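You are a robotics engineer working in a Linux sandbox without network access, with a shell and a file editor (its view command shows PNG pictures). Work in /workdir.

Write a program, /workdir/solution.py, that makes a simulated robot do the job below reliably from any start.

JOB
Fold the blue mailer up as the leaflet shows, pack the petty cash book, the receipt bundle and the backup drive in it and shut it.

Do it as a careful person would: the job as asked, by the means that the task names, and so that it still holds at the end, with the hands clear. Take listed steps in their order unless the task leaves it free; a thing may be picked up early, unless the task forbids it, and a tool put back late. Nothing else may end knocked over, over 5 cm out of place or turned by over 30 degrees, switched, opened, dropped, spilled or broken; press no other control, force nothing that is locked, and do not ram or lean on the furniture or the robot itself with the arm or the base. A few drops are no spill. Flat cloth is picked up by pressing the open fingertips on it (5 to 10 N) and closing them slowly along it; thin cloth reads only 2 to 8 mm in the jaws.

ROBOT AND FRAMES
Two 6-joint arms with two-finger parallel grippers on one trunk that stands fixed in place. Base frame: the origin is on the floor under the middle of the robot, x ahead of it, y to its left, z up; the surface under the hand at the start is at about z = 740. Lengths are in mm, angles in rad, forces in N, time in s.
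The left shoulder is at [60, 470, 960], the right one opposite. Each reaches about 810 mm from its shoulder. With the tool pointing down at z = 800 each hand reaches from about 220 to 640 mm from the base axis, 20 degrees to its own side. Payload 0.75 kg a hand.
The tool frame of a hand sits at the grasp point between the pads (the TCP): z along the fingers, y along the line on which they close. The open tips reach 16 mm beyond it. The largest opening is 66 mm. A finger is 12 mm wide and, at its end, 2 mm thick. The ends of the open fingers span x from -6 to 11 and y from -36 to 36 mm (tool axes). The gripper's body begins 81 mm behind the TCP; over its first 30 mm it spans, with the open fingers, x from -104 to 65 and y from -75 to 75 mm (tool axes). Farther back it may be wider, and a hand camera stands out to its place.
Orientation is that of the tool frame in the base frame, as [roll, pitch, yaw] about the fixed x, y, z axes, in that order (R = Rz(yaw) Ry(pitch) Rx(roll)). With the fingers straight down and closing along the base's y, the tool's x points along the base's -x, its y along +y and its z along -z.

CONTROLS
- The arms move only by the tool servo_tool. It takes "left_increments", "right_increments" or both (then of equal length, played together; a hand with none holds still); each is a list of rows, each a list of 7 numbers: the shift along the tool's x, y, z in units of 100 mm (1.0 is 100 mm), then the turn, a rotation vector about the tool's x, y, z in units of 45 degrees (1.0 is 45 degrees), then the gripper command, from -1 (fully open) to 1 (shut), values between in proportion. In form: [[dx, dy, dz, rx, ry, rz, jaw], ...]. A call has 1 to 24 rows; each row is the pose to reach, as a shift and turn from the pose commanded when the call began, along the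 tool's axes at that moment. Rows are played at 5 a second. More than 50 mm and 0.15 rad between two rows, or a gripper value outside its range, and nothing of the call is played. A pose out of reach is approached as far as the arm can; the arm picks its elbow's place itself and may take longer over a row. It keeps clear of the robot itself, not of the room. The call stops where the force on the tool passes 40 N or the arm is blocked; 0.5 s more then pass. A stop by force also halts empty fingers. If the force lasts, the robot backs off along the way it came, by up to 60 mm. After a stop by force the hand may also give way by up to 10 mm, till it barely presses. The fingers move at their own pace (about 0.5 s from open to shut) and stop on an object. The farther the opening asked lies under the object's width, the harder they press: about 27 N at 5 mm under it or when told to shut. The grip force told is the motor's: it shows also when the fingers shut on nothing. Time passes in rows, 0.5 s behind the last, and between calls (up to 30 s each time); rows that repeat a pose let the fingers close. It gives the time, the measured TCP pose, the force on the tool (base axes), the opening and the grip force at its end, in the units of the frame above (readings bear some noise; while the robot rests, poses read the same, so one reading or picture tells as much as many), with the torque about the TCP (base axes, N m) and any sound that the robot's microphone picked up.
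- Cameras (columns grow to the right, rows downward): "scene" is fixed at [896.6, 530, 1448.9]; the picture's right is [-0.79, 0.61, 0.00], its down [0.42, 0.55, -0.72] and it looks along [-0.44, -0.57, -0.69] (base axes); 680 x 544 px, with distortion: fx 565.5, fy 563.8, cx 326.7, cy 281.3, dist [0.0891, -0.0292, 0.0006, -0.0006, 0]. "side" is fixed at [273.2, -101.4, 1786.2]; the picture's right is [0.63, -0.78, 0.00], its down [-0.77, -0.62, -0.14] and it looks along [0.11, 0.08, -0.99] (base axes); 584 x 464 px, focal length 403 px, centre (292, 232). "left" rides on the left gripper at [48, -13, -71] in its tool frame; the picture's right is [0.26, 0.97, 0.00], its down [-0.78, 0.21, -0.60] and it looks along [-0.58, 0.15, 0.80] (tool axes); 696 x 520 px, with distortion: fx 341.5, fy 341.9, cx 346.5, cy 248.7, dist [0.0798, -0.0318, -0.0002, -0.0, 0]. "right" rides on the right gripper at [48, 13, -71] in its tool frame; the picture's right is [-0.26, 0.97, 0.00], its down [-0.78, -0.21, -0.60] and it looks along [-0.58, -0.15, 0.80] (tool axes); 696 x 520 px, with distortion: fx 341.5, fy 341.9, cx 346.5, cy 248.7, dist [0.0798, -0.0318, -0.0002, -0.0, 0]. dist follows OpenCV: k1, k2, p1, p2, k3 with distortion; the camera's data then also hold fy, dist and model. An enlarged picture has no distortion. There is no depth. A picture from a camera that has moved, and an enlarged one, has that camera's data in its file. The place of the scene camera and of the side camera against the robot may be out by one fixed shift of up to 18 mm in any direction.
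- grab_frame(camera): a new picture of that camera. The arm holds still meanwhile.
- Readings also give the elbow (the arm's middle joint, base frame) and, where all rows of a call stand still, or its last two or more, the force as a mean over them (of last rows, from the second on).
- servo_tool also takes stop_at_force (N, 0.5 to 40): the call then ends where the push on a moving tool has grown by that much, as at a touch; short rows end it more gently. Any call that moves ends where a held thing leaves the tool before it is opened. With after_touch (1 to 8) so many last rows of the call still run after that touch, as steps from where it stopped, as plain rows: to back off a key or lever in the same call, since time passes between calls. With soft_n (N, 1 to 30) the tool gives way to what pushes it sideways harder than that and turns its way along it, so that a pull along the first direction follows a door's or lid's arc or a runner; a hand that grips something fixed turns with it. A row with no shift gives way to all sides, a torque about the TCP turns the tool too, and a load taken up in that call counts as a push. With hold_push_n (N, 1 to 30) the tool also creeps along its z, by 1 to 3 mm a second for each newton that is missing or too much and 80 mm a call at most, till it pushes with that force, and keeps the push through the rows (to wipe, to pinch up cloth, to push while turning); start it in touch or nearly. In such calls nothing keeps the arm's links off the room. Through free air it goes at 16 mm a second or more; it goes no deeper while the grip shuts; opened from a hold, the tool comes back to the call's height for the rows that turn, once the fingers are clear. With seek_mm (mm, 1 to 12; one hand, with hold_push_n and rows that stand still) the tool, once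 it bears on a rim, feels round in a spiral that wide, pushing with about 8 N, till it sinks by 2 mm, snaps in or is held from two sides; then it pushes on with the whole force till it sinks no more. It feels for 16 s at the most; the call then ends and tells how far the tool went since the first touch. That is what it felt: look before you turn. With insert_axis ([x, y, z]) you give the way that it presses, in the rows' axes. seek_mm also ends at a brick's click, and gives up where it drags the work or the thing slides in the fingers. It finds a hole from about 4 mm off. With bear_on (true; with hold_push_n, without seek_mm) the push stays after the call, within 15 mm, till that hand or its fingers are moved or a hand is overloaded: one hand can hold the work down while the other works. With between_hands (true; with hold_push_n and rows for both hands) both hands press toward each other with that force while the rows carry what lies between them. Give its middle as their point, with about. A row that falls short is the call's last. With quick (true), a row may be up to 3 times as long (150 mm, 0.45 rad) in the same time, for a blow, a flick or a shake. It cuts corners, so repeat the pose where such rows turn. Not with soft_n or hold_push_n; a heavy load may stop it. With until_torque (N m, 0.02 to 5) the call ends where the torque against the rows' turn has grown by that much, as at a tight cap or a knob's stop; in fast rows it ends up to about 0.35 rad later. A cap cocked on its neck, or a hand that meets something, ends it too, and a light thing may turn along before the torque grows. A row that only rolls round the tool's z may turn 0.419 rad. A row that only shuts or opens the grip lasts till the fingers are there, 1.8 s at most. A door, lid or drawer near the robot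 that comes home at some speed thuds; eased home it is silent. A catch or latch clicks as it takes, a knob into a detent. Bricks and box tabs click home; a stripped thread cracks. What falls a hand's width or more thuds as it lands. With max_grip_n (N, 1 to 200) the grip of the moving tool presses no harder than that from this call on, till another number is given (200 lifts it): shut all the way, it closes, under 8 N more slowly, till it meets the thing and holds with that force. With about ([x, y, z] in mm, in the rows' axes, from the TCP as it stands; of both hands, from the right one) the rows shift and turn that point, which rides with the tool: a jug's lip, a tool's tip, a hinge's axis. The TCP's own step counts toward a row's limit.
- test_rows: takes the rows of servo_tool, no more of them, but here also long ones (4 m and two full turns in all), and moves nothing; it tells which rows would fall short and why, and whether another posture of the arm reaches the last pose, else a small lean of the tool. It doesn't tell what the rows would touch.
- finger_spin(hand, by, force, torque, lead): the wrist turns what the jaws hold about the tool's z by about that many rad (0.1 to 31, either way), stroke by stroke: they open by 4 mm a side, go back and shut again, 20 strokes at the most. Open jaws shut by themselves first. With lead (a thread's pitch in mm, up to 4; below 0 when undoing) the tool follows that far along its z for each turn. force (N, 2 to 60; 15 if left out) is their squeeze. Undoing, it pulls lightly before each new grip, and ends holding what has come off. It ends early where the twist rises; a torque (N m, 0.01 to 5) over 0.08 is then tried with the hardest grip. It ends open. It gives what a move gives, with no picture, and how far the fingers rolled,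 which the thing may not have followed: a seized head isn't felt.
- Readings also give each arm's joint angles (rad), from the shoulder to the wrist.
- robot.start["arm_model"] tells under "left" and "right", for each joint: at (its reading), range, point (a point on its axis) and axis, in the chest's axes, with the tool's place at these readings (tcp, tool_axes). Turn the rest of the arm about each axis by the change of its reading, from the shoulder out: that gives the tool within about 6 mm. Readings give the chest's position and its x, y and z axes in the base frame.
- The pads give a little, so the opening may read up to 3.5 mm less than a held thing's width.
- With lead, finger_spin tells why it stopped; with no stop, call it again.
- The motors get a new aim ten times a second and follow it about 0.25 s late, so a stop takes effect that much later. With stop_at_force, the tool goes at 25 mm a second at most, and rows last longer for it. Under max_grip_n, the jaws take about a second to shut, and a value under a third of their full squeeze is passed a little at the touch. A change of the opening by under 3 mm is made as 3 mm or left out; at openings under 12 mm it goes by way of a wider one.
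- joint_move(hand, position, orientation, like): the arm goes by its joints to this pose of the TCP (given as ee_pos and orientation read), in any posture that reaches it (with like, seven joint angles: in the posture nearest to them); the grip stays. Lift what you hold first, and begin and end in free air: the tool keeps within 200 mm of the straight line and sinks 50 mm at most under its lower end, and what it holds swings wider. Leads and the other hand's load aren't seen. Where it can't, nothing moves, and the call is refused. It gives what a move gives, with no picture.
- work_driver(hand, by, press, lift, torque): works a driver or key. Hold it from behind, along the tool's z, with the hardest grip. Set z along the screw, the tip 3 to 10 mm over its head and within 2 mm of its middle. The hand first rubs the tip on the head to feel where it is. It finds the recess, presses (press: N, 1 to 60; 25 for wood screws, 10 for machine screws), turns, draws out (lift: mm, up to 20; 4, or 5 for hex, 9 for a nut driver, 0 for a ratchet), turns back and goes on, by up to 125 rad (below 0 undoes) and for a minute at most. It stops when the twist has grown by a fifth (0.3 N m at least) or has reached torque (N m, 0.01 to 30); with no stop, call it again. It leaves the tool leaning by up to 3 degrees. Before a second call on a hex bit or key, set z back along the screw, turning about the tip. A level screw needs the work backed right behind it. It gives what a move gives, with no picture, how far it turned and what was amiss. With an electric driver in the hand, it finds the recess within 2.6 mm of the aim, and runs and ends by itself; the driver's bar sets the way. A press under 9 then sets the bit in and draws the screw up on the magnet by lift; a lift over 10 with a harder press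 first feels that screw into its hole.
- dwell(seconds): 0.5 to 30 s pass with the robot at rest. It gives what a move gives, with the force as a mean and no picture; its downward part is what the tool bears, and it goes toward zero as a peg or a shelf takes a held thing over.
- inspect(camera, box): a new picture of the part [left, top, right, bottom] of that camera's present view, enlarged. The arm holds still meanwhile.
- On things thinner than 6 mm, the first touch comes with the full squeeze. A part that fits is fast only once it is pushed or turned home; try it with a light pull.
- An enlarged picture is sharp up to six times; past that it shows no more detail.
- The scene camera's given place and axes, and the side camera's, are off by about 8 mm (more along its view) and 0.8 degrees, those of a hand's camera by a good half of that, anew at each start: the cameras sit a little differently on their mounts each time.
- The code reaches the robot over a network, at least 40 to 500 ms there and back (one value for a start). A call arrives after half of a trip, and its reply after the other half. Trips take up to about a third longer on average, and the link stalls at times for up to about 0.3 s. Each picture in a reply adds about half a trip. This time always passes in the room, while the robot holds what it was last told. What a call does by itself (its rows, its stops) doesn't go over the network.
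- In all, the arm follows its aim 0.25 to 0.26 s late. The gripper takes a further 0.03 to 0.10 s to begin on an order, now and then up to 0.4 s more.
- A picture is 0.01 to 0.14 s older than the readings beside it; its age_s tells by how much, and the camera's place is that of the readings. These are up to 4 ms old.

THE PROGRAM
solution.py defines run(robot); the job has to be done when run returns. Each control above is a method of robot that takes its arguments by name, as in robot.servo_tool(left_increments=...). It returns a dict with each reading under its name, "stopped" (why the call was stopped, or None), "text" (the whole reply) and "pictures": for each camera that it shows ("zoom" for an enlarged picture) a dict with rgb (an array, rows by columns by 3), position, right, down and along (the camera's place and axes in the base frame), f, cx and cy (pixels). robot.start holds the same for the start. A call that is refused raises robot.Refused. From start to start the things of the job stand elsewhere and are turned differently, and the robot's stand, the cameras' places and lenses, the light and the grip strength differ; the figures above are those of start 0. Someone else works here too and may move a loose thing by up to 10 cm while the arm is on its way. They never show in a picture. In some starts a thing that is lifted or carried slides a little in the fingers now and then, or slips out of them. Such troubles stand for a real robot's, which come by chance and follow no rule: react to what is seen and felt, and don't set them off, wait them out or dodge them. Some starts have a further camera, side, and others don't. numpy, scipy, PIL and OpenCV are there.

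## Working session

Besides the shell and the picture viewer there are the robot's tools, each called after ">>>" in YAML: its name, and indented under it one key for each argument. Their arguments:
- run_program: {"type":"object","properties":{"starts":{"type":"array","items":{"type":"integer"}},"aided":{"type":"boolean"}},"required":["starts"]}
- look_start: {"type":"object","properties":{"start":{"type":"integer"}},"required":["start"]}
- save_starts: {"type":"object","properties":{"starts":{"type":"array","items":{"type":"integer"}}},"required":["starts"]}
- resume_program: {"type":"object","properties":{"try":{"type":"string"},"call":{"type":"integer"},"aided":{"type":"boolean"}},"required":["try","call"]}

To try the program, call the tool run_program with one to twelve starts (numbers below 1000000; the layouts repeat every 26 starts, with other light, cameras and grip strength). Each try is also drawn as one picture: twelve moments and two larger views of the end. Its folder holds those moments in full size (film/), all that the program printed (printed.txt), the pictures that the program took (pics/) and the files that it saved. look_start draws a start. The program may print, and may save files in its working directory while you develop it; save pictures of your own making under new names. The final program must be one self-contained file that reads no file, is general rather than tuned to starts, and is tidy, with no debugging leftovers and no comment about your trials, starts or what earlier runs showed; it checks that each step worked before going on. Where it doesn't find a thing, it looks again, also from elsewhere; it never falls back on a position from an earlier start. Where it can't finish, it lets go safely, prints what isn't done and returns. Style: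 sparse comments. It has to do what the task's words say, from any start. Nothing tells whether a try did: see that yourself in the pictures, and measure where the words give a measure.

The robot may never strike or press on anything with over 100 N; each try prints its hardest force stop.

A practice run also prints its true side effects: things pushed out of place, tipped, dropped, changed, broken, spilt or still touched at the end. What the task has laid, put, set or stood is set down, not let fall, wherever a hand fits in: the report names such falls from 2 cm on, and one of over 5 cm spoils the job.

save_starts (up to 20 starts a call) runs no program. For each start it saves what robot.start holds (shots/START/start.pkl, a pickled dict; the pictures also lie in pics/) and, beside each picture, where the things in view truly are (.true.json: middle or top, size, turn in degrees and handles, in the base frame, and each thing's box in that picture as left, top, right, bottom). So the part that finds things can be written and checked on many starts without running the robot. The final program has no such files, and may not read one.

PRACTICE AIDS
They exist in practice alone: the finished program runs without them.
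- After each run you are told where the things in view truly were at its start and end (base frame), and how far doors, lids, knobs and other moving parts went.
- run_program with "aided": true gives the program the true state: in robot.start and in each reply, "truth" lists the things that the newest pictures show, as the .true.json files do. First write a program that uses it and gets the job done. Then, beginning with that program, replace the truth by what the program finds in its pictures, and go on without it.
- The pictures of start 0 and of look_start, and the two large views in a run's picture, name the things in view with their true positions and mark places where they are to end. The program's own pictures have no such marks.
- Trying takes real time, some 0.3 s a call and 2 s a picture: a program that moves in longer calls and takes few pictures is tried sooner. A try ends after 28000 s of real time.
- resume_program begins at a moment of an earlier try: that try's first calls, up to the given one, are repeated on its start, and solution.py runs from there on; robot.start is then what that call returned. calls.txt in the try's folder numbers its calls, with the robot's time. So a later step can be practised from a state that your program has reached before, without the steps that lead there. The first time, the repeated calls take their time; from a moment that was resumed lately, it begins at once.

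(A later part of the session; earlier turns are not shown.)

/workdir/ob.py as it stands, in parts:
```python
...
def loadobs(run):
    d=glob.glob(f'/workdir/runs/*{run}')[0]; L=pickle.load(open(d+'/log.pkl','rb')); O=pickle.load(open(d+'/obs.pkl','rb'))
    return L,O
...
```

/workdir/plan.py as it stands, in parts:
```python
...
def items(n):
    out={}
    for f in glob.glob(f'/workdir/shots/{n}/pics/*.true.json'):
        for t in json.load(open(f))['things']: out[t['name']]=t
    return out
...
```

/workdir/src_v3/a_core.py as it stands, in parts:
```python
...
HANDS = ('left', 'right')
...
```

```bash
cd /workdir; cut -c1-230 runs/064_start81/trace.txt | awk '/folding the back wall/{f=1} f' | grep -v "took\|MARK" | head -130
```

```text
> folding the back wall 156
385 obs [404 3 -1.8] earFL=-24 #26
407   back held [389 5 2.8] back=147 earBL=-24 wingL=18 earBR=-24 |l p[ 0 83 38] m[ 2 -1  2] F[ 4  3 10] w0 #27
414 obs [389 5 2.9] back=84 earBR=-10 #28
> folding the back wall 160
435   back held [389 5 2.8] back=158 earBL=-61 wingL=12 earBR=-63 |l p[ 1 85 34] m[5 1 4] F[ 7  4 15] w0 #29
443 obs [388 5 3.2] front=80 back=95 earBR=-32 #30
== 2 folding the ears in
> folding an ear 148
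456 obs [388 5 3.2]  #31
TROUBLE folding an ear a pose was out of reach <lambda>:1505 crease_ear:1492 go:615
462   trouble [388 5 3.2]  |l p[-128  167   41] m[0 0 0] F[-2  3  3] w0 |r p[-14 -54   3] m[-2  2  2] F[ 5  5 22] w0 #32
477 obs [388 5 3.2] earBL=-31 #33
> folding an ear 155
> sliding the blank into place 0
492 obs [402 2 -1.2]  #34
501 obs [403 3 -1.2]  #35
520   earFL held [403 3 -1.2] back=89 earFL=152 |l p[-39  59  26] m[ 1 -1  1] F[-2  3  3] w0 #36
527 obs [403 3 -1.2] earFL=89 #37
> folding an ear 148
546   earBL held [402 3 -1.2] back=84 earBL=149 |l p[36 62 25] m[ 2 -1  0] F[-3  3  2] w0 #38
553 obs [402 3 -1.1] earBL=88 #39
> folding an ear 148
569 obs [403 2 -1.2]  #40
587   earFR held [403 2 -1.2] earFR=143 |r p[-35 -63  27] m[0 1 2] F[ 5  2 -4] w0 #41
593 obs [403 2 -1.2] earFR=84 #42
> folding an ear 148
613   earBR held [403 2 -1.2] earBR=149 |r p[ 37 -63  25] m[2 1 0] F[-3 -3  3] w0 #43
619 obs [403 2 -1.2] earBR=87 #44
== 3 rolling the right side in
> rolling a side wall in 0
> squaring the walls -1
628   back held [403 2 -1.3] back=92 lid=4 wingR=6 |r p[ 73 -85  77] m[ 2 -1 -1] F[ 9  3 -6] w0 #45
640   front nudged [403 2 -1.3] front=92 lid=1 |r p[-75 -50  57] m[-2  0 -1] F[-6 -6  2] w0 #46
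646 obs [403 2 -1.2]  #47
> raising an outer wall 78
> lifting a side flap 2
663   squeezed [403 2 -1.0]  |r p[ -12 -229    1] m[ 0 -5  0] F[-3 -5 16] w41 #48
669   pried [403 3 -1.1] wingR=1 topR=16 innerR=42 |r p[ -10 -199   59] m[ 2 -3  1] F[-2 -4 -3] w38 #49
680 obs [403 2 -1.1]  #50
690   caught [403 2 -1.2] outerR=3 topR=8 innerR=32 |r p[ -23 -209   30] m[-1  2 -1] F[-5  0  4] w2 #51
700   outer held [403 4 -0.9] front=87 back=78 earFR=88 wingR=5 outerR=76 innerR=23 |l p[-14  56   5] m[-1  2  4] F[-1  3 26] w0 |r p[ -20 -116  110] m[ 2 -2 -3] F[-2 -6 -1] w2 #52
709 obs [403 3 -1.4] earFR=84 #53
735   stood up [403 3 -1.4] earFR=89 outerR=82 topR=5 |r p[ -24 -126   72] m[-2 -2 -3] F[-2 -2  2] w20 #54
744   top held [403 3 -1.6] earBR=100 earFR=125 outerR=92 topR=54 innerR=48 |r p[ -14 -100   64] m[ 8 11 26] F[-9 -8 23] w36 #55
TROUBLE rolling a side wall in stopped in row 5 (right hand): the force on the tool passed its limit at 41 N (the readings are from after the stop); the commanded pose is now the me attempt:1630 roll_side:1579 go:615
748   trouble [403 4 -1.3] earFR=120 topR=44 innerR=62 |l p[-14  55   5] m[0 0 0] F[ 0 -2  1] w0 |r p[-13 -83  64] m[0 0 0] F[-2  0  6] w47 ^row 5 (right hand): the force on the tool passed its limit  #56
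766 obs [400 8 -2.9] earFR=84 outerR=52 topR=29 innerR=34 #57 e.earFR+7
> rolling a side wall in 1
787 obs [401 6 -2.8] earBR=87 #58 e.earFR+8
800   stood up [401 6 -2.8] outerR=70 topR=48 |r p[ -22 -123   81] m[1 1 3] F[-6 -2 17] w19 #59
809   top held [401 6 -2.7] back=83 earBR=113 earFR=92 outerR=86 topR=99 innerR=-10 |r p[-21 -89  81] m[ 3 22 39] F[-16  -6  33] w36 #60
TROUBLE rolling a side wall in stopped in row 3 (right hand): the force on the tool passed its limit at 40 N (the readings are from after the stop); the commanded pose is now the me attempt:1630 roll_side:1579 go:615
813   trouble [401 6 -2.7] earBR=103 earFR=89 topR=93 innerR=0 |l p[-12  55   4] m[0 0 0] F[1 0 3] w0 |r p[-21 -79  75] m[0 0 0] F[0 4 7] w50 ^row 3 (right hand): the force on the tool passed its limit  #61
829 obs [401 7 -2.7] earFR=84 outerR=52 topR=59 innerR=9 #62 e.earFR+9
> rolling a side wall in 2
850 obs [401 6 -2.7] earBR=87 #63 e.earFR+11
865   roll [401 6 -2.7] back=86 earFR=90 outerR=90 topR=98 innerR=62 |r p[-23 -99  10] m[-1  3  3] F[2 3 4] w45 #64
869   pinched [401 6 -2.7] topR=70 innerR=111 |r p[ -24 -104   13] m[-2  1 -2] F[ 7 11 -2] w8 #65
873   rocked [399 4 -3.1] earBR=90 topR=80 innerR=100 |r p[ -26 -106   12] m[-4  1 -1] F[-7 -5 11] w10 ~heard: click, click #66
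882 obs [399 5 -3.0]  #67 e.earFR+7
902   pressed [399 5 -3.1] topR=95 innerR=85 |r p[  -6 -101   73] m[-1  2  0] F[ 6 10 23] w0 #68
910 obs [399 5 -3.0]  #69 e.innerL+4 e.earFR+12 VISERR 
== 4 rolling the left side in
> rolling a side wall in 0
936 obs [399 5 -3.2]  #70
> flattening a wing -18
943   wings [399 5 -3.2]  |l p[ 64 136 155] m[ 0  1 -1] F[-7  5  1] w2 #71
951   wings held [399 5 -3.2] lid=-2 wingL=-18 |l p[ 85 135 155] m[0 0 0] F[-8  3  0] w2 #72
957 obs [399 5 -3.2]  #73
> raising an outer wall 78
> lifting a side flap 2
972   squeezed [399 5 -3.3]  |l p[-12 228   4] m[0 3 1] F[-5  7 10] w47 #74
979   pried [400 5 -3.4] topL=37 innerL=17 |l p[-11 202  62] m[1 6 1] F[-4  7  0] w45 #75
989 obs [400 5 -3.6]  #76
1001   caught [399 5 -3.5] outerL=3 topL=27 innerL=13 |l p[-23 208  31] m[-1 -3  0] F[-4  0  3] w2 #77
1011   outer held [399 6 -2.9] wingL=-2 outerL=79 topL=20 innerL=6 |l p[-24 114 109] m[-2  1 -4] F[-4  5 -1] w2 |r p[-13 -54   3] m[-2  0  2] F[ 2  1 22] w0 #78
1019 obs [399 5 -3.0]  #79
1043   stood up [399 5 -2.9] outerL=85 |l p[-22 124  75] m[0 0 0] F[1 0 2] w20 #80
1052   top held [399 5 -3.2] outerL=90 topL=100 innerL=51 |l p[-19 107  45] m[ 3 -4  6] F[-2  1  5] w36 #81
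1058   roll [399 5 -3.2] innerL=62 |l p[-22 101   9] m[ 0 -1  1] F[-1 -1  2] w44 #82
1061   pinched [399 5 -3.4] topL=68 innerL=112 |l p[-22 106  12] m[ 0  1 -3] F[ 6 -7  0] w8 #83
1065   rocked [398 6 -2.9] topL=79 innerL=101 |l p[-24 108  12] m[-2  1 -1] F[-6  6 11] w10 #84
1068   rocked [398 6 -2.9] topL=82 innerL=99 |l p[-24 110  12] m[-2  1 -1] F[-2  0 14] w15 ~heard: click, click #85
1077 obs [398 6 -3.0] back=89 #86 e.earFL+4 e.place[-1.7 -3.1  0.2]
1096   pressed [398 6 -2.9] topL=89 innerL=91 |l p[ -7 102  70] m[-2 -1 -3] F[ 8 -9 17] w0 #87
1104 obs [396 12 -2.7]  #88 e.place[-1.5 -3.2  0.2]
== 5 packing the petty cash book
> packing the petty cash book 0
1140   gripped [396 12 -2.6]  |r p[  63 -480    3] m[ 0  0 -1] F[3 0 8] w55 #89
1150   set [396 12 -2.6]  |r p[ -8 -10   8] m[2 2 3] F[1 1 7] w55 #90
1157 obs [394 11 -2.7]  #91
== 6 packing the receipt bundle
> packing the receipt bundle 0
1169   gripped [394 11 -2.9]  |r p[ -80 -491    4] m[1 0 0] F[ 3 -1  7] w55 #92
1180   set [394 11 -2.8]  |r p[ -7 -13  23] m[ 1 -1  3] F[-7 -9  8] w55 #93
1188 obs [394 11 -2.7]  #94
== 7 packing the backup drive
> packing the backup drive 0
1198   gripped [394 11 -2.7]  |l p[ 13 421   4] m[1 1 0] F[-2 -1  4] w53 #95
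1208   set [394 11 -2.9]  |l p[-9  9 41] m[-1 -3  6] F[-7  9  6] w53 #96
1213 obs [394 11 -2.7]  #97
== 8 folding the wings
> turning the wings 0
1221   wings [394 11 -2.9]  |l p[ 73 138 155] m[ 0  1 -1] F[1 2 6] w2 |r p[  69 -136  156] m[1 0 0] F[-5 -4  1] w2 #98
1231   wings held [393 11 -3.1] wingL=92 wingR=92 |l p[ 32  98 156] m[ 0  2 -1] F[-3  6  1] w2 |r p[ 31 -94 158] m[-1  1  1] F[-3 -6  1] w2 #99
1240 obs [393 10 -2.3] wingL=52 wingR=52 #100
> folding the wings 157
1256   wings pinched [393 10 -3.3] wingL=156 wingR=155 |l p[ 64  55 148] m[ 2  2 -2] F[-5  4  1] w23 |r p[ 63 -54 147] m[ 1 -1 -2] F[-6 -4  1] w23 #101
1264 obs [393 11 -3.3] wingL=92 wingR=91 #102
== 9 shutting the lid
> folding the tuck flap 100
1276 obs [393 11 -3.1]  #103
1282   tuck gripped [393 11 -3.1]  |l p[ 69  50 244] m[ 0  0 -1] F[-3  3  4] w2 #104
1294   tuck held [409 10 -3.6] lid=6 tuck=93 |l p[ 26  50 195] m[0 0 1] F[-2  4  3] w2 |r p[  -2 -111   61] m[ -4  -5 -15] F[ 0 -1  2] w64 #105
1302 obs [408 12 -3.4] lid=1 tuck=52 #106
> shutting the lid 12
1316   tuck over [429 10 -3.3] lid=63 tuck=76 |l p[-28   4 113] m[-2 -1  0] F[-1 -3  4] w50 |r p[ -17 -114   59] m[ -4  -6 -17] F[0 0 1] w64 #107
1319   tuck in [432 10 -3.5] lid=76 tuck=66 |l p[-32   5  85] m[-1 -1 -1] F[-1  0  4] w57 |r p[ -17 -114   59] m[ -4  -6 -17] F[0 0 1] w64 #108
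1326   down [432 9 -3.4] front=91 lid=87 tuck=44 |l p[-63   5  78] m[3 0 8] F[ 0  2 11] w64 |r p[ -17 -114   59] m[ -5  -6 -17] F[ 0 -1  1] w64 #109
1333   pressed [432 9 -3.4] tuck=30 |l p[-63   5  76] m[3 0 6] F[ 4 -3 21] w65 #110
1344 obs [432 9 -3.3] tuck=42 #111
> shutting the lid 16
1357 obs [432 9 -3.2] lid=56 #112
1366   tuck over [460 8 -5.3] lid=67 tuck=59 |l p[-26   5 113] m[ 1 -1  0] F[-7  8  2] w50 |r p[  -3 -111   61] m[ -3  -4 -15] F[1 0 1] w64 #113
1370   tuck in [461 8 -5.3] lid=78 |l p[-29   6  86] m[1 0 1] F[ 1 -1  4] w57 |r p[  -3 -111   60] m[ -4  -5 -16] F[0 0 1] w64 #114
1376   down [461 8 -4.8] lid=87 tuck=44 |l p[-63   5  78] m[3 0 8] F[-2  5 10] w66 |r p[  -4 -111   59] m[ -4  -5 -17] F[ 0 -1  3] w64 #115
1384   pressed [461 8 -5.1] tuck=27 |l p[-64   5  76] m[3 0 6] F[ 4 -5 24] w66 #116
1395 obs [461 8 -5.2] tuck=42 #117
> shutting the lid 20
```

```bash
cd /workdir; for s in 86 71; do grep -B8 -A10 TROUBLE runs/064_start$s/trace.txt | cut -c1-250; echo; done; grep -h "tuck held\|tuck over" runs/054_*/trace.txt runs/064_*/trace.txt | grep -v "^13[6-9]. .*460\|^14.. .*\[4[6-9]\|^14.. .*\[5" | sed 's/|l.*|r/|r/' | cut -c1-120 | grep "tuck held"
```

```text
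MARK raisedL call 529
853   stood up [398 2 0.3] earBL=89 earFL=89 outerL=84 |l p[-23 123  76] m[-1 -1  1] F[ 5 -3 -5] w20 #64
862   top held [398 2 0.3] outerL=90 topL=100 innerL=51 |l p[-19 106  46] m[ 3 -6  7] F[-3  2  6] w37 #65
869   roll [398 2 0.3] innerL=63 |l p[-22  99  10] m[ 0 -3  3] F[ 1 -3  4] w44 #66
872   pinched [399 2 0.3] topL=71 innerL=109 |l p[-23 104  13] m[-1 -1 -2] F[  6 -10  -1] w9 #67
876   rocked [397 3 0.8] topL=80 innerL=100 |l p[-24 105  13] m[-2 -2  0] F[-3  0  8] w10 ~heard: click, click #68
885 obs [397 3 0.7]  #69 e.earFL-7 e.front+3 e.place[ 0.7 -3.9  0.6]
902   pressed [397 3 0.8] topL=85 innerL=94 |l p[ -7 103  70] m[-2  0 -3] F[ 10 -11  18] w0 #70
TROUBLE rolling a side wall in stopped in row 1 (right hand): the force on the tool passed its limit at 40 N (the readings are from after the stop); the commanded pose is now the me attempt:1633 press_side:1602 grip:624
904   trouble [395 10 1.3]  |l p[-11  96  72] m[0 0 0] F[-2  2  0] w26 |r p[-17 -48   3] m[0 0 0] F[1 1 0] w0 ^row 1 (right hand): the force on the tool passed its limit  #71
970 obs [388 14 2.7]  #72 pics7 e.earBL+6 e.innerL+8 e.earFL+5 e.place[ 0.3 -3.   0.2]
> rolling a side wall in 1
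1008 obs [388 15 3.0]  #73 e.earFL+5 e.place[ 0.4 -4.2  0.3]
1018   pressed [388 15 3.0] topL=90 innerL=91 |l p[ -7 103  70] m[-2  0 -3] F[ 11 -11  17] w0 #74
1027 obs [385 20 3.6]  #75 e.earFL+8 e.place[ 1.3 -4.3  0.6]
MARK 4 call 620
== 5 packing the petty cash book
> packing the petty cash book 0
1056   gripped [385 20 3.5]  |r p[  21 -497    2] m[-1  0 -2] F[ 0 -1  8] w55 #76

MARK raisedL call 602
975   stood up [404 -3 1.6] earFL=89 outerL=84 |l p[-22 124  75] m[0 0 0] F[ 4 -1 -3] w20 #67
985   top held [404 -3 1.6] earBL=90 outerL=90 topL=100 innerL=50 |l p[-19 106  45] m[ 3 -6  7] F[-2  0  5] w36 #68
991   roll [404 -3 1.6] innerL=62 |l p[-23  99  11] m[-1 -3  3] F[ 0 -2  4] w44 #69
995   pinched [405 -4 1.0] topL=71 innerL=109 |l p[-21 104  14] m[ 1 -1 -1] F[  7 -10   0] w8 #70
1000   rocked [403 -3 1.9] topL=80 innerL=100 |l p[-24 106  13] m[-2 -1  0] F[-4  5  9] w10 ~heard: click, click #71
1010 obs [403 -3 1.9]  #72 e.earFL-11 e.lid+3 e.place[-1.6 -3.  -0.1]
1031   pressed [403 -3 1.9] topL=94 innerL=86 |l p[ -7 102  70] m[-2 -1 -3] F[ 11 -14  20] w0 #73
TROUBLE rolling a side wall in stopped in row 1 (right hand): the force on the tool passed its limit at 40 N (the readings are from after the stop); the commanded pose is now the me attempt:1633 press_side:1602 grip:624
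1034   trouble [401 7 2.1]  |l p[-9 96 71] m[0 0 0] F[-1  2  1] w26 |r p[-16 -47   4] m[0 0 0] F[2 2 1] w0 ^row 1 (right hand): the force on the tool passed its limit  #74
1112 obs [393 7 4.6]  #75 pics8 e.earBL+5 e.earFL+5 e.innerL+7
> rolling a side wall in 1
1150 obs [393 7 4.8]  #76 e.lid+3 e.place[-1.5 -3.5 -0.1]
1162   pressed [393 7 4.5]  |l p[ -9 102  70] m[-3 -1 -3] F[  7 -10  21] w0 #77
1172 obs [390 12 4.9]  #78 e.earFL-11 e.lid+4 e.place[-1.  -2.6  0.1]
MARK 4 call 703
== 5 packing the petty cash book
> packing the petty cash book 0
1211   gripped [390 12 5.1]  |r p[  15 -367    2] m[-1  0 -2] F[ 0 -1  6] w55 #79

1159   tuck held [401 2 2.8] tuck=100 |r p[   3 -106   78] m[3 0 2] F[-1  0 15] w65 #88
1092   tuck held [392 -3 -1.9] tuck=100 |r p[   0 -106   75] m[ 0  0 -1] F[ 0 -1 13] w64 #94
1120   tuck held [396 1 4.8] tuck=99 |r p[   2 -106   75] m[ 2 -1 -1] F[ 0 -2 14] w64 #90
1155   tuck held [400 2 -0.7] tuck=99 |r p[   2 -102   77] m[2 3 1] F[ 0  0 15] w64 #85
1102   tuck held [393 4 0.2] tuck=99 |r p[   1 -106   75] m[ 0 -1 -1] F[ 2  0 11] w64 #90
1452   tuck held [401 2 0.1] tuck=100 |r p[   4 -103   80] m[4 2 4] F[ 0  1 17] w64 #93
1397   tuck held [408 3 -2.2] tuck=98 |r p[   4 -106   76] m[ 4 -1  0] F[ 0 -1 14] w65 #91
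1220   tuck held [404 1 -3.8] tuck=101 |r p[   4 -105   77] m[3 0 1] F[ 0  0 14] w65 #89
1428   tuck held [389 13 2.8] tuck=100 |r p[   2 -105   76] m[1 1 0] F[ 0  0 12] w65 #98
1352   tuck held [403 1 4.8] lid=2 tuck=98 |r p[   5 -106   75] m[ 4  0 -1] F[-1 -1 15] w65 #94
1202   tuck held [398 4 -2.8] tuck=101 |r p[   4 -106   78] m[ 5 -1  2] F[ 0 -2 16] w64 #90
1296   tuck held [399 3 -0.9] tuck=100 |r p[   2 -105   78] m[2 1 2] F[ 0 -1 16] w64 #99
1401   tuck held [404 8 -2.2] tuck=101 |r p[   1 -103   80] m[2 2 4] F[ 0  0 16] w65 #95
1530   tuck held [388 5 -1.8] tuck=99 |r p[   3 -105   75] m[ 3  0 -1] F[ 0  0 12] w64 #94
1265   tuck held [399 2 3.7] lid=1 tuck=99 |r p[   0 -106   76] m[ 1 -1  0] F[ 0 -2 15] w66 #91
1382   tuck held [394 12 4.3] tuck=101 |r p[   3 -106   76] m[ 3 -1  0] F[ 0 -2 16] w64 #95
1062   tuck held [403 -1 -0.2] lid=6 tuck=94 |r p[  -3 -111   64] m[ -2  -6 -12] F[1 0 1] w64 #92
1294   tuck held [409 10 -3.6] lid=6 tuck=93 |r p[  -2 -111   61] m[ -4  -5 -15] F[ 0 -1  2] w64 #105
1118   tuck held [409 1 -3.1] tuck=99 |r p[  -1 -100   79] m[0 5 3] F[-1  1 16] w65 #92
1204   tuck held [383 16 3.4] tuck=100 |r p[   0 -104   75] m[ 1  0 -1] F[ 1 -1 13] w65 #92
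1136   tuck held [401 -2 -0.9] tuck=100 |r p[   3 -107   75] m[ 2 -1 -1] F[ 0  0 13] w64 #87
1285   tuck held [391 -3 -0.1] tuck=99 |r p[   3 -106   76] m[4 0 0] F[-1  0 16] w64 #101
```

```bash
cd /workdir; cat src/b_box.py src/f_track.py src/c_view.py
```

```text
# ---------------------------------------------------------------- the mailer

TABLE, CARD = 740.0, 2.8
HALF_U, HALF_V, HEIGHT, LID = 66.5, 108.3, 68.8, 130.2


def arc(centre, radius, a0, a1, n=5):
    return [(centre[0] + radius * cosd(a), centre[1] + radius * sind(a)) for a in np.linspace(a0, a1, n)]


def mirrored(half):
    return half + [(u, -v) for u, v in half[::-1] if v]


def build_panels():
    """name: (parent, point on the crease, crease axis, outline) on the flat blank; u runs to the lid, v to the left."""
    panels = {
        'floor': (None, None, None, mirrored([(66.5, 108.3), (-66.5, 108.3)])),
        'front': ('floor', (-66.5, 0), Y, mirrored([(-66.5, 105.3), (-135.2, 105.3)] + arc((-135.2, 0), 10.5, 90, 0))),
        'back': ('floor', (66.5, 0), -Y, mirrored([(135.3, 105.3), (66.5, 105.3)])),
        'lid': ('back', (135.3, 0), -Y, mirrored([(265.5, 97.3), (135.3, 97.3)])),
        'tuck': ('lid', (265.5, 0), -Y, mirrored(arc((307.5, 73), 19.5, 0, 90) + [(265.5, 92.5)])),
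    }
    ear = [(133.5, 105.3), (130.8, 143), (118, 167.5), (73, 167.5), (70, 164.5), (70, 105.3)]
    wing = [(258.5, 97.3), (236, 157.5), (192.5, 157.5), (177.3, 148.5), (163.7, 138.8), (150.5, 126.5), (141.3, 112.5),
            (138, 97.3)]
    for s, k in ((1, 'L'), (-1, 'R')):
        for name, parent, crease, outline in (
                ('earB', 'back', 105, ear), ('earF', 'front', 105, [(-u, v) for u, v in ear]), ('wing', 'lid', 97, wing),
                ('outer', 'floor', 108.3, [(67.7, 108.3), (67.7, 177.5), (-67.7, 177.5), (-67.7, 108.3)]),
                ('top', 'outer' + k, 177.3, [(63.6, 177.5), (63.6, 184.2), (-63.6, 184.2), (-63.6, 177.5)]),
                ('inner', 'top' + k, 184.2, [(63.6, 184.2), (60.7, 251.5), (-60.7, 251.5), (-63.6, 184.2)])):
            panels[name + k] = (parent, (0, s * crease), s * X, [(u, s * v) for u, v in outline])
    for name, (parent, point, axis, outline) in panels.items():
        outline = np.array(outline, float)
        if cv2.contourArea(outline.astype(np.float32), True) < 0:
            outline = outline[::-1]
        panels[name] = (parent, None if point is None else vec(*point, 0), axis, outline)
    return panels


PANELS = build_panels()
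CREASES = [name for name in PANELS if name != 'floor']


def panel_frames(pose, angles):
    """Where each panel's flat coordinates lie in the base frame; z = 0 is the middle of the card."""
    out = {'floor': pose}
    for name in CREASES:
        parent, point, axis, _ = PANELS[name]
        R = turn(axis, angles.get(name, 0.0))
        out[name] = out[parent] @ frame(R, point - R @ point)
    return out


def on_table(x, y, yaw):
    return frame(turn(Z, yaw), (x, y, TABLE + CARD / 2))


def inside(outline, P):
    a, b = outline, np.roll(outline, -1, 0)
    u, v = P[:, :1], P[:, 1:2]
    spans = (a[:, 1] > v) != (b[:, 1] > v)
    cross = a[:, 0] + (v - a[:, 1]) * (b[:, 0] - a[:, 0]) / np.where(b[:, 1] == a[:, 1], 1, b[:, 1] - a[:, 1])
    return (spans & (u < cross)).sum(1) % 2 == 1


def rim_samples(outline, step):
    """Points along an outline, with their outward normals."""
    points, normals = [], []
    for a, b in zip(outline, np.roll(outline, -1, 0)):
        length = np.linalg.norm(b - a)
        n = max(1, int(round(length / step)))
        points += [a + (b - a) * (i + 0.5) / n for i in range(n)]
        normals += [vec(b[1] - a[1], a[0] - b[0]) / length] * n
    return np.pad(points, ((0, 0), (0, 1))), np.pad(normals, ((0, 0), (0, 1)))


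def on_blank(P):
    return np.any([inside(p[3], P) for p in PANELS.values()], 0)


def blank_rim():
    points, normals = map(np.vstack, zip(*[rim_samples(p[3], 5) for p in PANELS.values()]))
    free = ~on_blank(points + 2 * normals) & ~on_blank(points + 5 * normals)
    return points[free], normals[free]


RIM, RIM_NORMALS = blank_rim()


# ---------------------------------------------------------------- following the mailer as it is folded

NAMES = list(PANELS)
PARENT = [NAMES.index(PANELS[name][0] or name) for name in NAMES]
CARRIES = np.eye(len(NAMES), dtype=bool)
for child in range(1, len(NAMES)):
    CARRIES[:, child] |= CARRIES[:, PARENT[child]]
MAP_ORIGIN = vec(-140, -256)
JUMP = 7.0
SCANS = [[[i], [i + 1, i + 2]] if name.startswith('outer') else [[i]]
         for i, name in enumerate(NAMES) if not name.startswith(('floor', 'top', 'inner'))]


def panel_map():
    """Which panel each square millimetre of the flat blank belongs to."""
    labels = np.full((512, 472), -1, np.int16)
    for i, name in enumerate(NAMES):
        cv2.fillPoly(labels, [np.round((PANELS[name][3] - MAP_ORIGIN) * 16).astype(np.int32)], i, shift=4)
    return labels


def panel_at(P):
    u, v = (np.clip(P[..., k] - MAP_ORIGIN[k] + 0.5, 0, PANEL_MAP.shape[1 - k] - 1).astype(np.int16) for k in (0, 1))
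    return PANEL_MAP[v, u]


def panel_edges():
    """Samples of all outlines: points, outward normals, panel, and the crease that they lie on (0 for a cut edge)."""
    rims = [rim_samples(PANELS[name][3], 7) for name in NAMES]
    panel = np.concatenate([[i] * len(points) for i, (points, _) in enumerate(rims)])
    points, normals = map(np.vstack, zip(*rims))
    other, parent = panel_at(points + 1.5 * normals), np.array(PARENT)
    return points, normals, panel, np.select([other < 0, parent[panel] == other, parent[other] == panel], [0, panel, other])


PANEL_MAP = panel_map()
EDGE, EDGE_OUT, EDGE_PANEL, EDGE_CREASE = panel_edges()


def all_frames(states):
    """Panel frames for rows of (x, y, yaw, crease angles)."""
    T = np.tile(np.eye(4), (len(states), len(NAMES), 1, 1))
    for i, name in enumerate(NAMES):
        _, point, axis, _ = PANELS[name]
        R = T[:, i, :3, :3] = Rotation.from_rotvec(np.radians(states[:, [2 + i]]) * (axis if i else Z)).as_matrix()
        if i:
            T[:, i, :3, 3] = point - R @ point
            T[:, i] = T[:, PARENT[i]] @ T[:, i]
        else:
            T[:, 0, :3, 3] = np.c_[states[:, :2], np.full(len(states), TABLE + CARD / 2)]
    return T


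def in_sight(T, eye, P):
    """Whether no panel stands between the eye and the points; all are given for several states."""
    R, t = T[..., :3, :3].astype(np.float32), T[..., None, :3, 3].astype(np.float32)
    c, p = (eye.astype(np.float32) - t) @ R, (P[:, None].astype(np.float32) - t) @ R
    behind = (c[..., 2] * p[..., 2] < 0) & (np.abs(p[..., 2]) > 0.3)
    share = p[..., 2:] / np.where(behind, p[..., 2] - c[..., 2], 1)[..., None]
    hit = panel_at(p[..., :2] + share * (c[..., :2] - p[..., :2]))
    return ~np.any(behind & (hit == np.arange(len(NAMES))[:, None]), 1)


class Outline:
    """The edges `index` as a camera would see them in each of the states, and what its picture shows there."""

    def __init__(self, view, states, T, index, step, count, rigid=False):
        panel, crease, eye = EDGE_PANEL[index], EDGE_CREASE[index], view.pose[:3, 3]
        R, t = T[..., :3, :3][:, panel], T[..., :3, 3][:, panel]
        face = np.sign(np.sum((eye - t) * R[..., 2], -1, keepdims=True)) * CARD / 2
        fold = np.where(crease > 0, states[:, 2 + crease], 0)
        out = np.einsum('kmij,mj->kmi', R, EDGE_OUT[index])
        mitre = np.tan(np.radians(np.clip(fold, -100, 100)) / 2)[..., None]
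        self.points = P = t + np.einsum('kmij,mj->kmi', R, EDGE[index]) + face * (R[..., 2] - mitre * out)
        depth = (P - eye) @ view.pose[:3, 2]
        scale = view.focal[0] / np.maximum(depth, 20)
        self.pixels = px = view.project(P)
        along, across = view.project(P + np.cross(R[..., 2], out)) - px, view.project(P + out) - px
        length = np.linalg.norm(along, axis=-1) + 1e-9
        n = along[..., ::-1] * (1, -1) / length[..., None]
        width = np.sum(n * across, -1)
        self.normals = n = n * np.sign(width)[..., None]
        self.spacing = np.maximum(step * scale, 1.2)
        line = px[..., None, :] + (n * self.spacing[..., None])[..., None, :] * np.arange(-count - 1, count + 2)[:, None]
        tint, light, hidden = np.moveaxis(sample(view.signs, line.reshape(len(T), -1, 2)).reshape(*line.shape[:3], 3), -1, 0)
        card = np.clip((tint - 0.1) / 0.12, 0, 1)
        cut = np.clip((tint[..., :-2] - tint[..., 2:]) / 0.22, 0, None)
        shade = np.abs(light[..., :-2] - light[..., 2:]) / 0.3 * card[..., 2:]
        self.strength = np.maximum(cut, np.minimum(shade, 0.6 + 0.1 * shade)) * np.maximum(card[..., :-2], 0.0)
        self.card = card[..., :count + 1].max(-1)
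        seen = in_sight(T[:1], eye, P[:1]) if rigid else in_sight(T, eye, P)
        self.weight = (seen * (depth > 30) * view.shows(px, 4) * (hidden.max(-1) < 0.1) * np.minimum(length / scale, 1)
                       * np.clip(np.abs(width) / scale / 0.15 - 0.6, 0, 1)
                       * np.where(crease > 0, np.clip(np.abs(fold) / 60 - 0.3, 0, 0.5), 1))

    def score(self):
        taper = 1 - 0.5 * np.linspace(-1, 1, self.strength.shape[-1]) ** 2
        return np.sum(self.weight * (np.max(np.minimum(self.strength, 1) * taper, -1) + 0.4 * self.card - 0.7), -1)


def scores(views, states, index, step, rigid=False):
    """How well each state fits the pictures; card under the table counts against it."""
    out = []
    for part in np.array_split(states, 1 + len(states) // 300):
        T = all_frames(part)
        outlines = [Outline(view, part, T, index, step, 2, rigid) for view in views]
        out.append(sum(o.score() for o in outlines) - np.clip(TABLE - 4 - outlines[0].points[..., 2].min(1), 0, None))
    return np.concatenate(out)


def edges_of(panels, without, most):
    """Edge samples of the panels and what hangs on them, but for what hangs on the creases `without`."""
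    index = np.flatnonzero((CARRIES[panels].any(0) & ~CARRIES[without].any(0))[EDGE_PANEL])
    return index[::1 + len(index) // most]


def grid_of(*axes):
    return np.stack(np.meshgrid(*axes), -1).reshape(-1, len(axes))


def scan_place(views, state, doubtful, spans, steps):
    grid = grid_of(*[np.arange(-a, a + 0.1, b) for a, b in zip(spans, steps)])
    states = state + np.pad(grid[np.argsort(np.abs(grid / steps).sum(1))], ((0, 0), (0, len(CREASES))))
    state = states[scores(views, states, edges_of([0], doubtful, 160), 0.4 * steps[0], True).argmax()]
    return refine(views, state, np.r_[8, 8, 3, np.ones(len(CREASES))], (2,))[0]


def scan_creases(views, state, groups, spreads, doubtful):
    """The likeliest angles of groups of creases that bend alike; far from the expected ones only on clear evidence."""
    axes, ways, own = [], np.zeros((len(groups), len(state))), sum(groups, [])
    index = edges_of(own, [i for i in doubtful if i > max(own)], 90)
    for group, way in zip(groups, ways):
        way[np.add(group, 2)] = 1 / len(group)
        step = np.degrees(3.5 / np.ptp(EDGE[index] @ np.cross(Z, PANELS[NAMES[group[0]]][2])))
        offsets = np.arange(-int(220 / step), int(220 / step)) * step
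        axes.append(offsets[(np.abs(state @ way + offsets / len(group) - 40) < 80) | (offsets == 0)])
    grid = grid_of(*axes)
    states = state + grid @ ways
    costs = 1.5 * np.abs(grid / [spreads[2 + group[-1]] for group in groups]).sum(1)
    values = scores(views, states, index, 1.2)
    return states[np.argmax(values - np.where(values > JUMP, np.minimum(costs, JUMP), costs))]


def refine(views, state, spreads, steps):
    """Draws the model's edges onto those in the pictures; gives the state, and for each panel how much of the
    outline that it carries was found and how much should have been."""
    index, size, expected = np.arange(len(EDGE)), len(state), state
    prior = np.r_[spreads, np.tile([1.5, 1.5], len(views))] ** -2.0
    for step in steps:
        T, parts = all_frames(state[None]), []
        for k, view in enumerate(views):
            o = Outline(view, state[None], T, index, step, 5)
            P, n, strength, ticks = o.points[0], o.normals[0], o.strength[0], np.arange(-5.0, 6)
            offset, best = peaks(strength * (1 - 0.012 * ticks ** 2), ticks)
            sure = np.clip(strength[index, best] * 2 - 0.7, 0, 1) * (np.abs(offset) < 4.5)
            pull = np.stack([np.sum((view.project(P + d) - o.pixels[0]) * n, 1) for d in np.eye(3)], 1)
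            J = np.zeros((len(P), len(prior)))
            J[:, :2], J[:, size + 2 * k:size + 2 * k + 2] = pull[:, :2], n
            for i, name in enumerate(NAMES):
                _, point, axis, _ = PANELS[name]
                arm = np.cross(T[0, i, :3, :3] @ (axis if i else Z), P - apply(T[0, i], point if i else np.zeros(3)))
                J[:, 2 + i] = np.radians(np.sum(pull * arm, 1)) * CARRIES[i, EDGE_PANEL]
            noise = np.hypot(np.linalg.norm(pull, axis=1) * max(step, 0.6), 0.6)
            part = J / noise[:, None], offset * o.spacing[0] / noise, o.weight[0], sure
            parts.append([a[o.weight[0] > 0] for a in part])
        J, miss, shown, sure = map(np.concatenate, zip(*parts))
        gap, change = np.pad(expected - state, (0, 2 * len(views))), np.zeros(len(prior))
        for _ in range(6):
            w = 0.3 * shown * sure / (1 + (miss - J @ change) ** 2) ** 1.5
            change = np.linalg.solve(J.T @ (J * w[:, None]) + np.diag(prior), J.T @ (w * miss) + prior * gap)
        state = state + change[:size]
    telling = np.minimum(np.abs(J[:, 2:size]) / 0.4, 1)
    return state, (shown * sure * (np.abs(miss - J @ change) < 2)) @ telling, shown @ telling


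def track(views, state, spreads, far=False):
    """Place and crease angles of the mailer, starting from what they should be, give or take `spreads`."""
    doubtful = [i for i in range(1, len(NAMES)) if spreads[2 + i] > 8]
    moved = scan_place(views, state, doubtful, *(((150, 150, 36), (10, 10, 3)) if far else ((24, 24, 7.5), (8, 8, 2.5))))
    fits = []
    for guess in (moved, state)[:1 + np.any(np.abs(moved - state)[:3] > (4, 4, 1.5))]:
        for groups in SCANS:
            for part in [groups] if groups[0][0] in doubtful else [[group] for group in groups]:
                if spreads[2 + part[0][0]] > 1:
                    guess = scan_creases(views, guess, part, spreads, doubtful)
        fits.append(refine(views, guess, np.minimum(spreads, 6), (1.6, 1.0, 0.6, 0.6)))
    return fits[scores(views, np.array([fit[0] for fit in fits]), np.arange(len(EDGE)), 0.7).argmax()]


# ---------------------------------------------------------------- pictures

class View:
    """A picture with its lens; `pose` is the camera's frame (right, down, along) in the base frame."""

    def __init__(self, picture):
        self.rgb = np.asarray(picture['rgb']).astype(np.float32)
        axes = np.array([picture['right'], picture['down'], picture['along']], float).T
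        self.pose = frame(Rotation.from_matrix(axes).as_matrix(), picture['position'])
        self.focal = vec(picture['f'], picture.get('fy') or picture['f'])
        self.centre = vec(picture['cx'], picture['cy']) - 0.5
        self.dist = np.zeros(5) if picture.get('dist') is None else np.array(picture['dist'], float)
        self.size = vec(*self.rgb.shape[1::-1])
        self.blue = self.rgb[..., 2] - self.rgb[..., 0]
        self.hidden = np.zeros(self.rgb.shape[:2], np.float32)

    @cached_property
    def signs(self):
        """Tint toward blue (without the camera's colour cast), brightness and what the arms hide."""
        red, green, blue = cv2.split(cv2.GaussianBlur(self.rgb, (0, 0), 0.7))
        tint = (blue - red) / (blue + red + 14)
        card = tint[(tint > 0.14) & (blue > 80)]
        cast = float(np.clip(np.median(card) - 0.31, -0.11, 0.03)) if card.size > 2000 else -0.04
        return cv2.merge([tint - cast, np.log(green + blue + 25), self.hidden])

    def project(self, P, pose=None):
        q = apply(inv(self.pose if pose is None else pose), P)
        depth = np.maximum(q[..., 2], 1e-3)
        x, y = np.clip(q[..., 0] / depth, -4, 4), np.clip(q[..., 1] / depth, -4, 4)
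        k1, k2, p1, p2, k3 = self.dist
        r2 = np.minimum(x * x + y * y, 2.0)
        d = 1 + r2 * (k1 + r2 * (k2 + r2 * k3))
        return np.stack([x * d + 2 * p1 * x * y + p2 * (r2 + 2 * x * x),
                         y * d + p1 * (r2 + 2 * y * y) + 2 * p2 * x * y], -1) * self.focal + self.centre

    def rays(self, pixels):
        K = np.array([[self.focal[0], 0, self.centre[0]], [0, self.focal[1], self.centre[1]], [0, 0, 1]])
        xy = cv2.undistortPoints(np.asarray(pixels, float).reshape(-1, 1, 2), K, self.dist)[:, 0]
        return np.c_[xy, np.ones(len(xy))] @ self.pose[:3, :3].T

    def on_plane(self, pixels, z):
        d = self.rays(pixels)
        return self.pose[:3, 3] + d * ((z - self.pose[2, 3]) / d[:, 2:])

    def shows(self, pixels, margin=2):
        return np.all((pixels > margin) & (pixels < self.size - 1 - margin), -1)


def sample(image, pixels):
    m = np.asarray(pixels, np.float32)
    m = m[:, None] if m.ndim == 2 else m
    out = cv2.remap(image, m[..., 0], m[..., 1], cv2.INTER_LINEAR, borderMode=cv2.BORDER_REPLICATE)
    return out[:, 0] if np.ndim(pixels) == 2 else out


def screen_normals(view, P, along, out):
    """Pixels of edge points, and the unit normals of the edges in the picture on the side of `out`."""
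    px = view.project(P)
    t = view.project(P + along) - px
    n = np.c_[t[:, 1], -t[:, 0]] / (np.linalg.norm(t, axis=1, keepdims=True) + 1e-9)
    return px, n * np.sign(np.sum(n * (view.project(P + out) - px), 1, keepdims=True) + 1e-12)


def peaks(score, steps):
    """Place of each row's largest value, between the samples."""
    i = np.clip(score.argmax(1), 1, score.shape[1] - 2)
    rows = np.arange(len(score))
    a, b, c = score[rows, i - 1], score[rows, i], score[rows, i + 1]
    return steps[i] + np.clip(0.5 * (a - c) / np.minimum(a - 2 * b + c, -1e-6), -1, 1) * (steps[1] - steps[0]), i


def rim_edges(view, pose, reach):
    """Finds the flat blank's rim near where `pose` puts it: rim indices, pixels found, their normals."""
    P = apply(pose, RIM + Z * CARD / 2)
    out = RIM_NORMALS @ pose[:3, :3].T
    px, n = screen_normals(view, P, np.cross(Z, out), out)
    steps = np.arange(-reach, reach + 0.1, 0.5)
    line = px[:, None] + n[:, None] * steps[None, :, None]
    drop = sample(view.blue, line - n[:, None]) - sample(view.blue, line + n[:, None])
    offset, i = peaks(drop * (1 - 0.4 * np.abs(steps) / reach), steps)
    found = px + n * offset[:, None]
    near, far = sample(view.rgb, found - 3 * n), sample(view.rgb, found + 5 * n)
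    good = (view.shows(found, 6) & (drop[np.arange(len(i)), i] > 14) & (np.abs(offset) < reach - 0.6)
            & (near[:, 2] > 1.35 * near[:, 0] + 10) & (near[:, 2] > 70) & (far[:, 0] > 0.5 * near[:, 2])
            & (far[:, 2] < 1.25 * far[:, 0]) & (sample(view.hidden, found) < 0.1))
    return np.flatnonzero(good), found[good], n[good]
```

```bash
cd /workdir; cat ob.py; cat > lg2.py <<'E'
from cl import *
from ob import loadobs
import sys
L,O=loadobs(sys.argv[1]); a,b=map(int,sys.argv[2].split(','))
keys=sys.argv[3].split(',') if len(sys.argv)>3 else []
for n in range(a,b):
    nm,k,r=L[n][:3]
    if nm in('grab_frame','inspect'): continue
    tr={t['name']:t for t in r.get('truth') or []}; B=tr.get('blue mailer',{})
    print(n,nm[:5],{x[0]:len(v) for x,v in k.items() if 'increments' in x},f"{r['time']:.0f}",B.get('centre'),B.get('yaw'),B.get('tilt'),[tr.get('blue mailer '+x,{}).get('now') for x in keys],*[f"{h[0]}{np.round(r[h+'_ee_pos']).astype(int)}F{np.round(r[h+'_force']).astype(int)}" for h in HANDS],(r['stopped'] or '')[:40])
E
python3 - <<'E'
from cl import *
from ob import loadobs
L,O=loadobs('runs/064_start82')
for i in (26,27,90,93,94,95,96,97): print(i,O[i]['tag'],O[i]['calls'])
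E
```

```text
from dev import *
def loadobs(run):
    d=glob.glob(f'/workdir/runs/*{run}')[0]; L=pickle.load(open(d+'/log.pkl','rb')); O=pickle.load(open(d+'/obs.pkl','rb'))
    return L,O
def pics(L,o):
    out=[]
    for l in L[o['calls'][0]:o['calls'][1]]:
        for c,p in l[3].items(): out.append((l[1]['camera'],{**p,'rgb':cv2.imdecode(p['rgb'],1)},l[2]))
    return out
if __name__=='__main__':
    L,O=loadobs(sys.argv[1])
    if len(sys.argv)==2:
        print(' | '.join(f"{i} {o['tag'].strip()}" for i,o in enumerate(O))); sys.exit()
    cams=sys.argv[3].split(',') if len(sys.argv)>3 else ['scene','side','left','right']; rows=[]; w=int(sys.argv[4]) if len(sys.argv)>4 else 480
    for i in sys.argv[2].split(','):
        o=O[int(i)]; r=[]
        for c,p,_ in pics(L,o):
            if c in cams:
                im=cv2.resize(p['rgb'][...,::-1],(w,w*3//4),interpolation=cv2.INTER_AREA); cv2.putText(im,f"{i} {o['tag'].strip()} {c}",(4,16),0,0.5,(0,255,255),1); r.append(im)
        while len(r)<len(cams): r.append(np.zeros_like(r[0]))
        rows.append(np.hstack(r))
    cv2.imwrite('tmp/ob.png',np.vstack(rows))Traceback (most recent call last):
  File "<stdin>", line 3, in <module>
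  File "/workdir/ob.py", line 3, in loadobs
    d=glob.glob(f'/workdir/runs/*{run}')[0]; L=pickle.load(open(d+'/log.pkl','rb')); O=pickle.load(open(d+'/obs.pkl','rb'))
      ~~~~~~~~~~~~~~~~~~~~~~~~~~~~~~~~~~^^^
IndexError: list index out of range
```

```bash
cd /workdir; python3 - <<'E'
from cl import *
from ob import loadobs
L,O=loadobs('064_start82')
for i in (26,27,90,93,94,95,96,97): print(i,O[i]['tag'],O[i]['calls'])
a=O[26]['calls'][1]; b=O[27]['calls'][1]
import os; os.system(f"python3 lg2.py 064_start82 {a},{b} 'back wall,left lid wing,left back ear'")
E
python3 ob.py 064_start82 26,27,94,97 scene,left,right 480
```

```text
281 servo {'l': 8} 370 [416.0, 5.0, 742.0] -93.0 0 [None, 14.1, 0.0] l[568 238 854]F[-8  0  2] r[ 380 -167  754]F[-1  0 28] 
282 servo {'l': 5} 372 [416.0, 5.0, 742.0] -93.0 0 [48.0, 14.1, 0.0] l[561 139 805]F[-9  4  3] r[ 380 -167  754]F[-1 -1 28] 
283 servo {'l': 24} 378 [365.0, -22.0, 742.0] -78.0 0 [65.5, 2.1, 1.3] l[480 108 833]F[ 4 -1 -2] r[ 381 -166  756]F[-1 -1  1] stopped in row 24 (right hand): the forc
26 obs (277, 281)
27 trouble (284, 288)
90 obs (820, 824)
93 obs (839, 843)
94 tuck over (848, 852)
95 tuck in (853, 857)
96 trouble (859, 863)
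97 obs (876, 882)Traceback (most recent call last):
  File "/workdir/ob.py", line 22, in <module>
    cv2.imwrite('tmp/ob.png',np.vstack(rows))
                             ~~~~~~~~~^^^^^^
    return _nx.concatenate(arrs, 0, dtype=dtype, casting=casting)
           ~~~~~~~~~~~~~~~^^^^^^^^^^^^^^^^^^^^^^^^^^^^^^^^^^^^^^^
ValueError: all the input array dimensions except for the concatenation axis must match exactly, but along dimension 1, the array at index 0 has size 1440 and the array at index 3 has size 1920
```

View /workdir/tmp/ob.png

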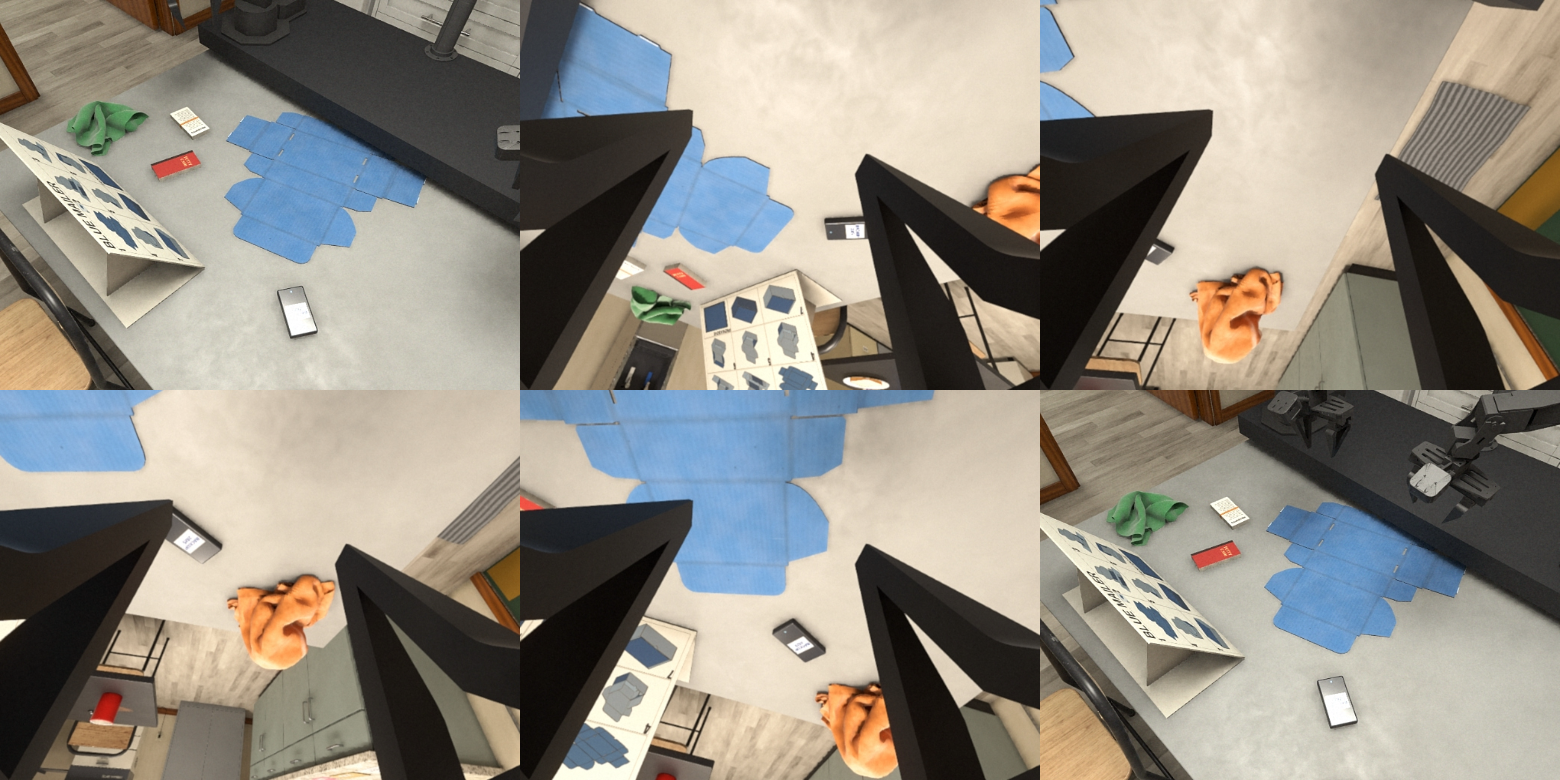

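```bash
cd /workdir; sed -i 's/rows.append(np.hstack(r))/rows.append(np.hstack(r[-len(cams):]))/' ob.py; python3 ob.py 064_start82 26,27,94,97 scene,left,right 440
```

```text
(no output)
```

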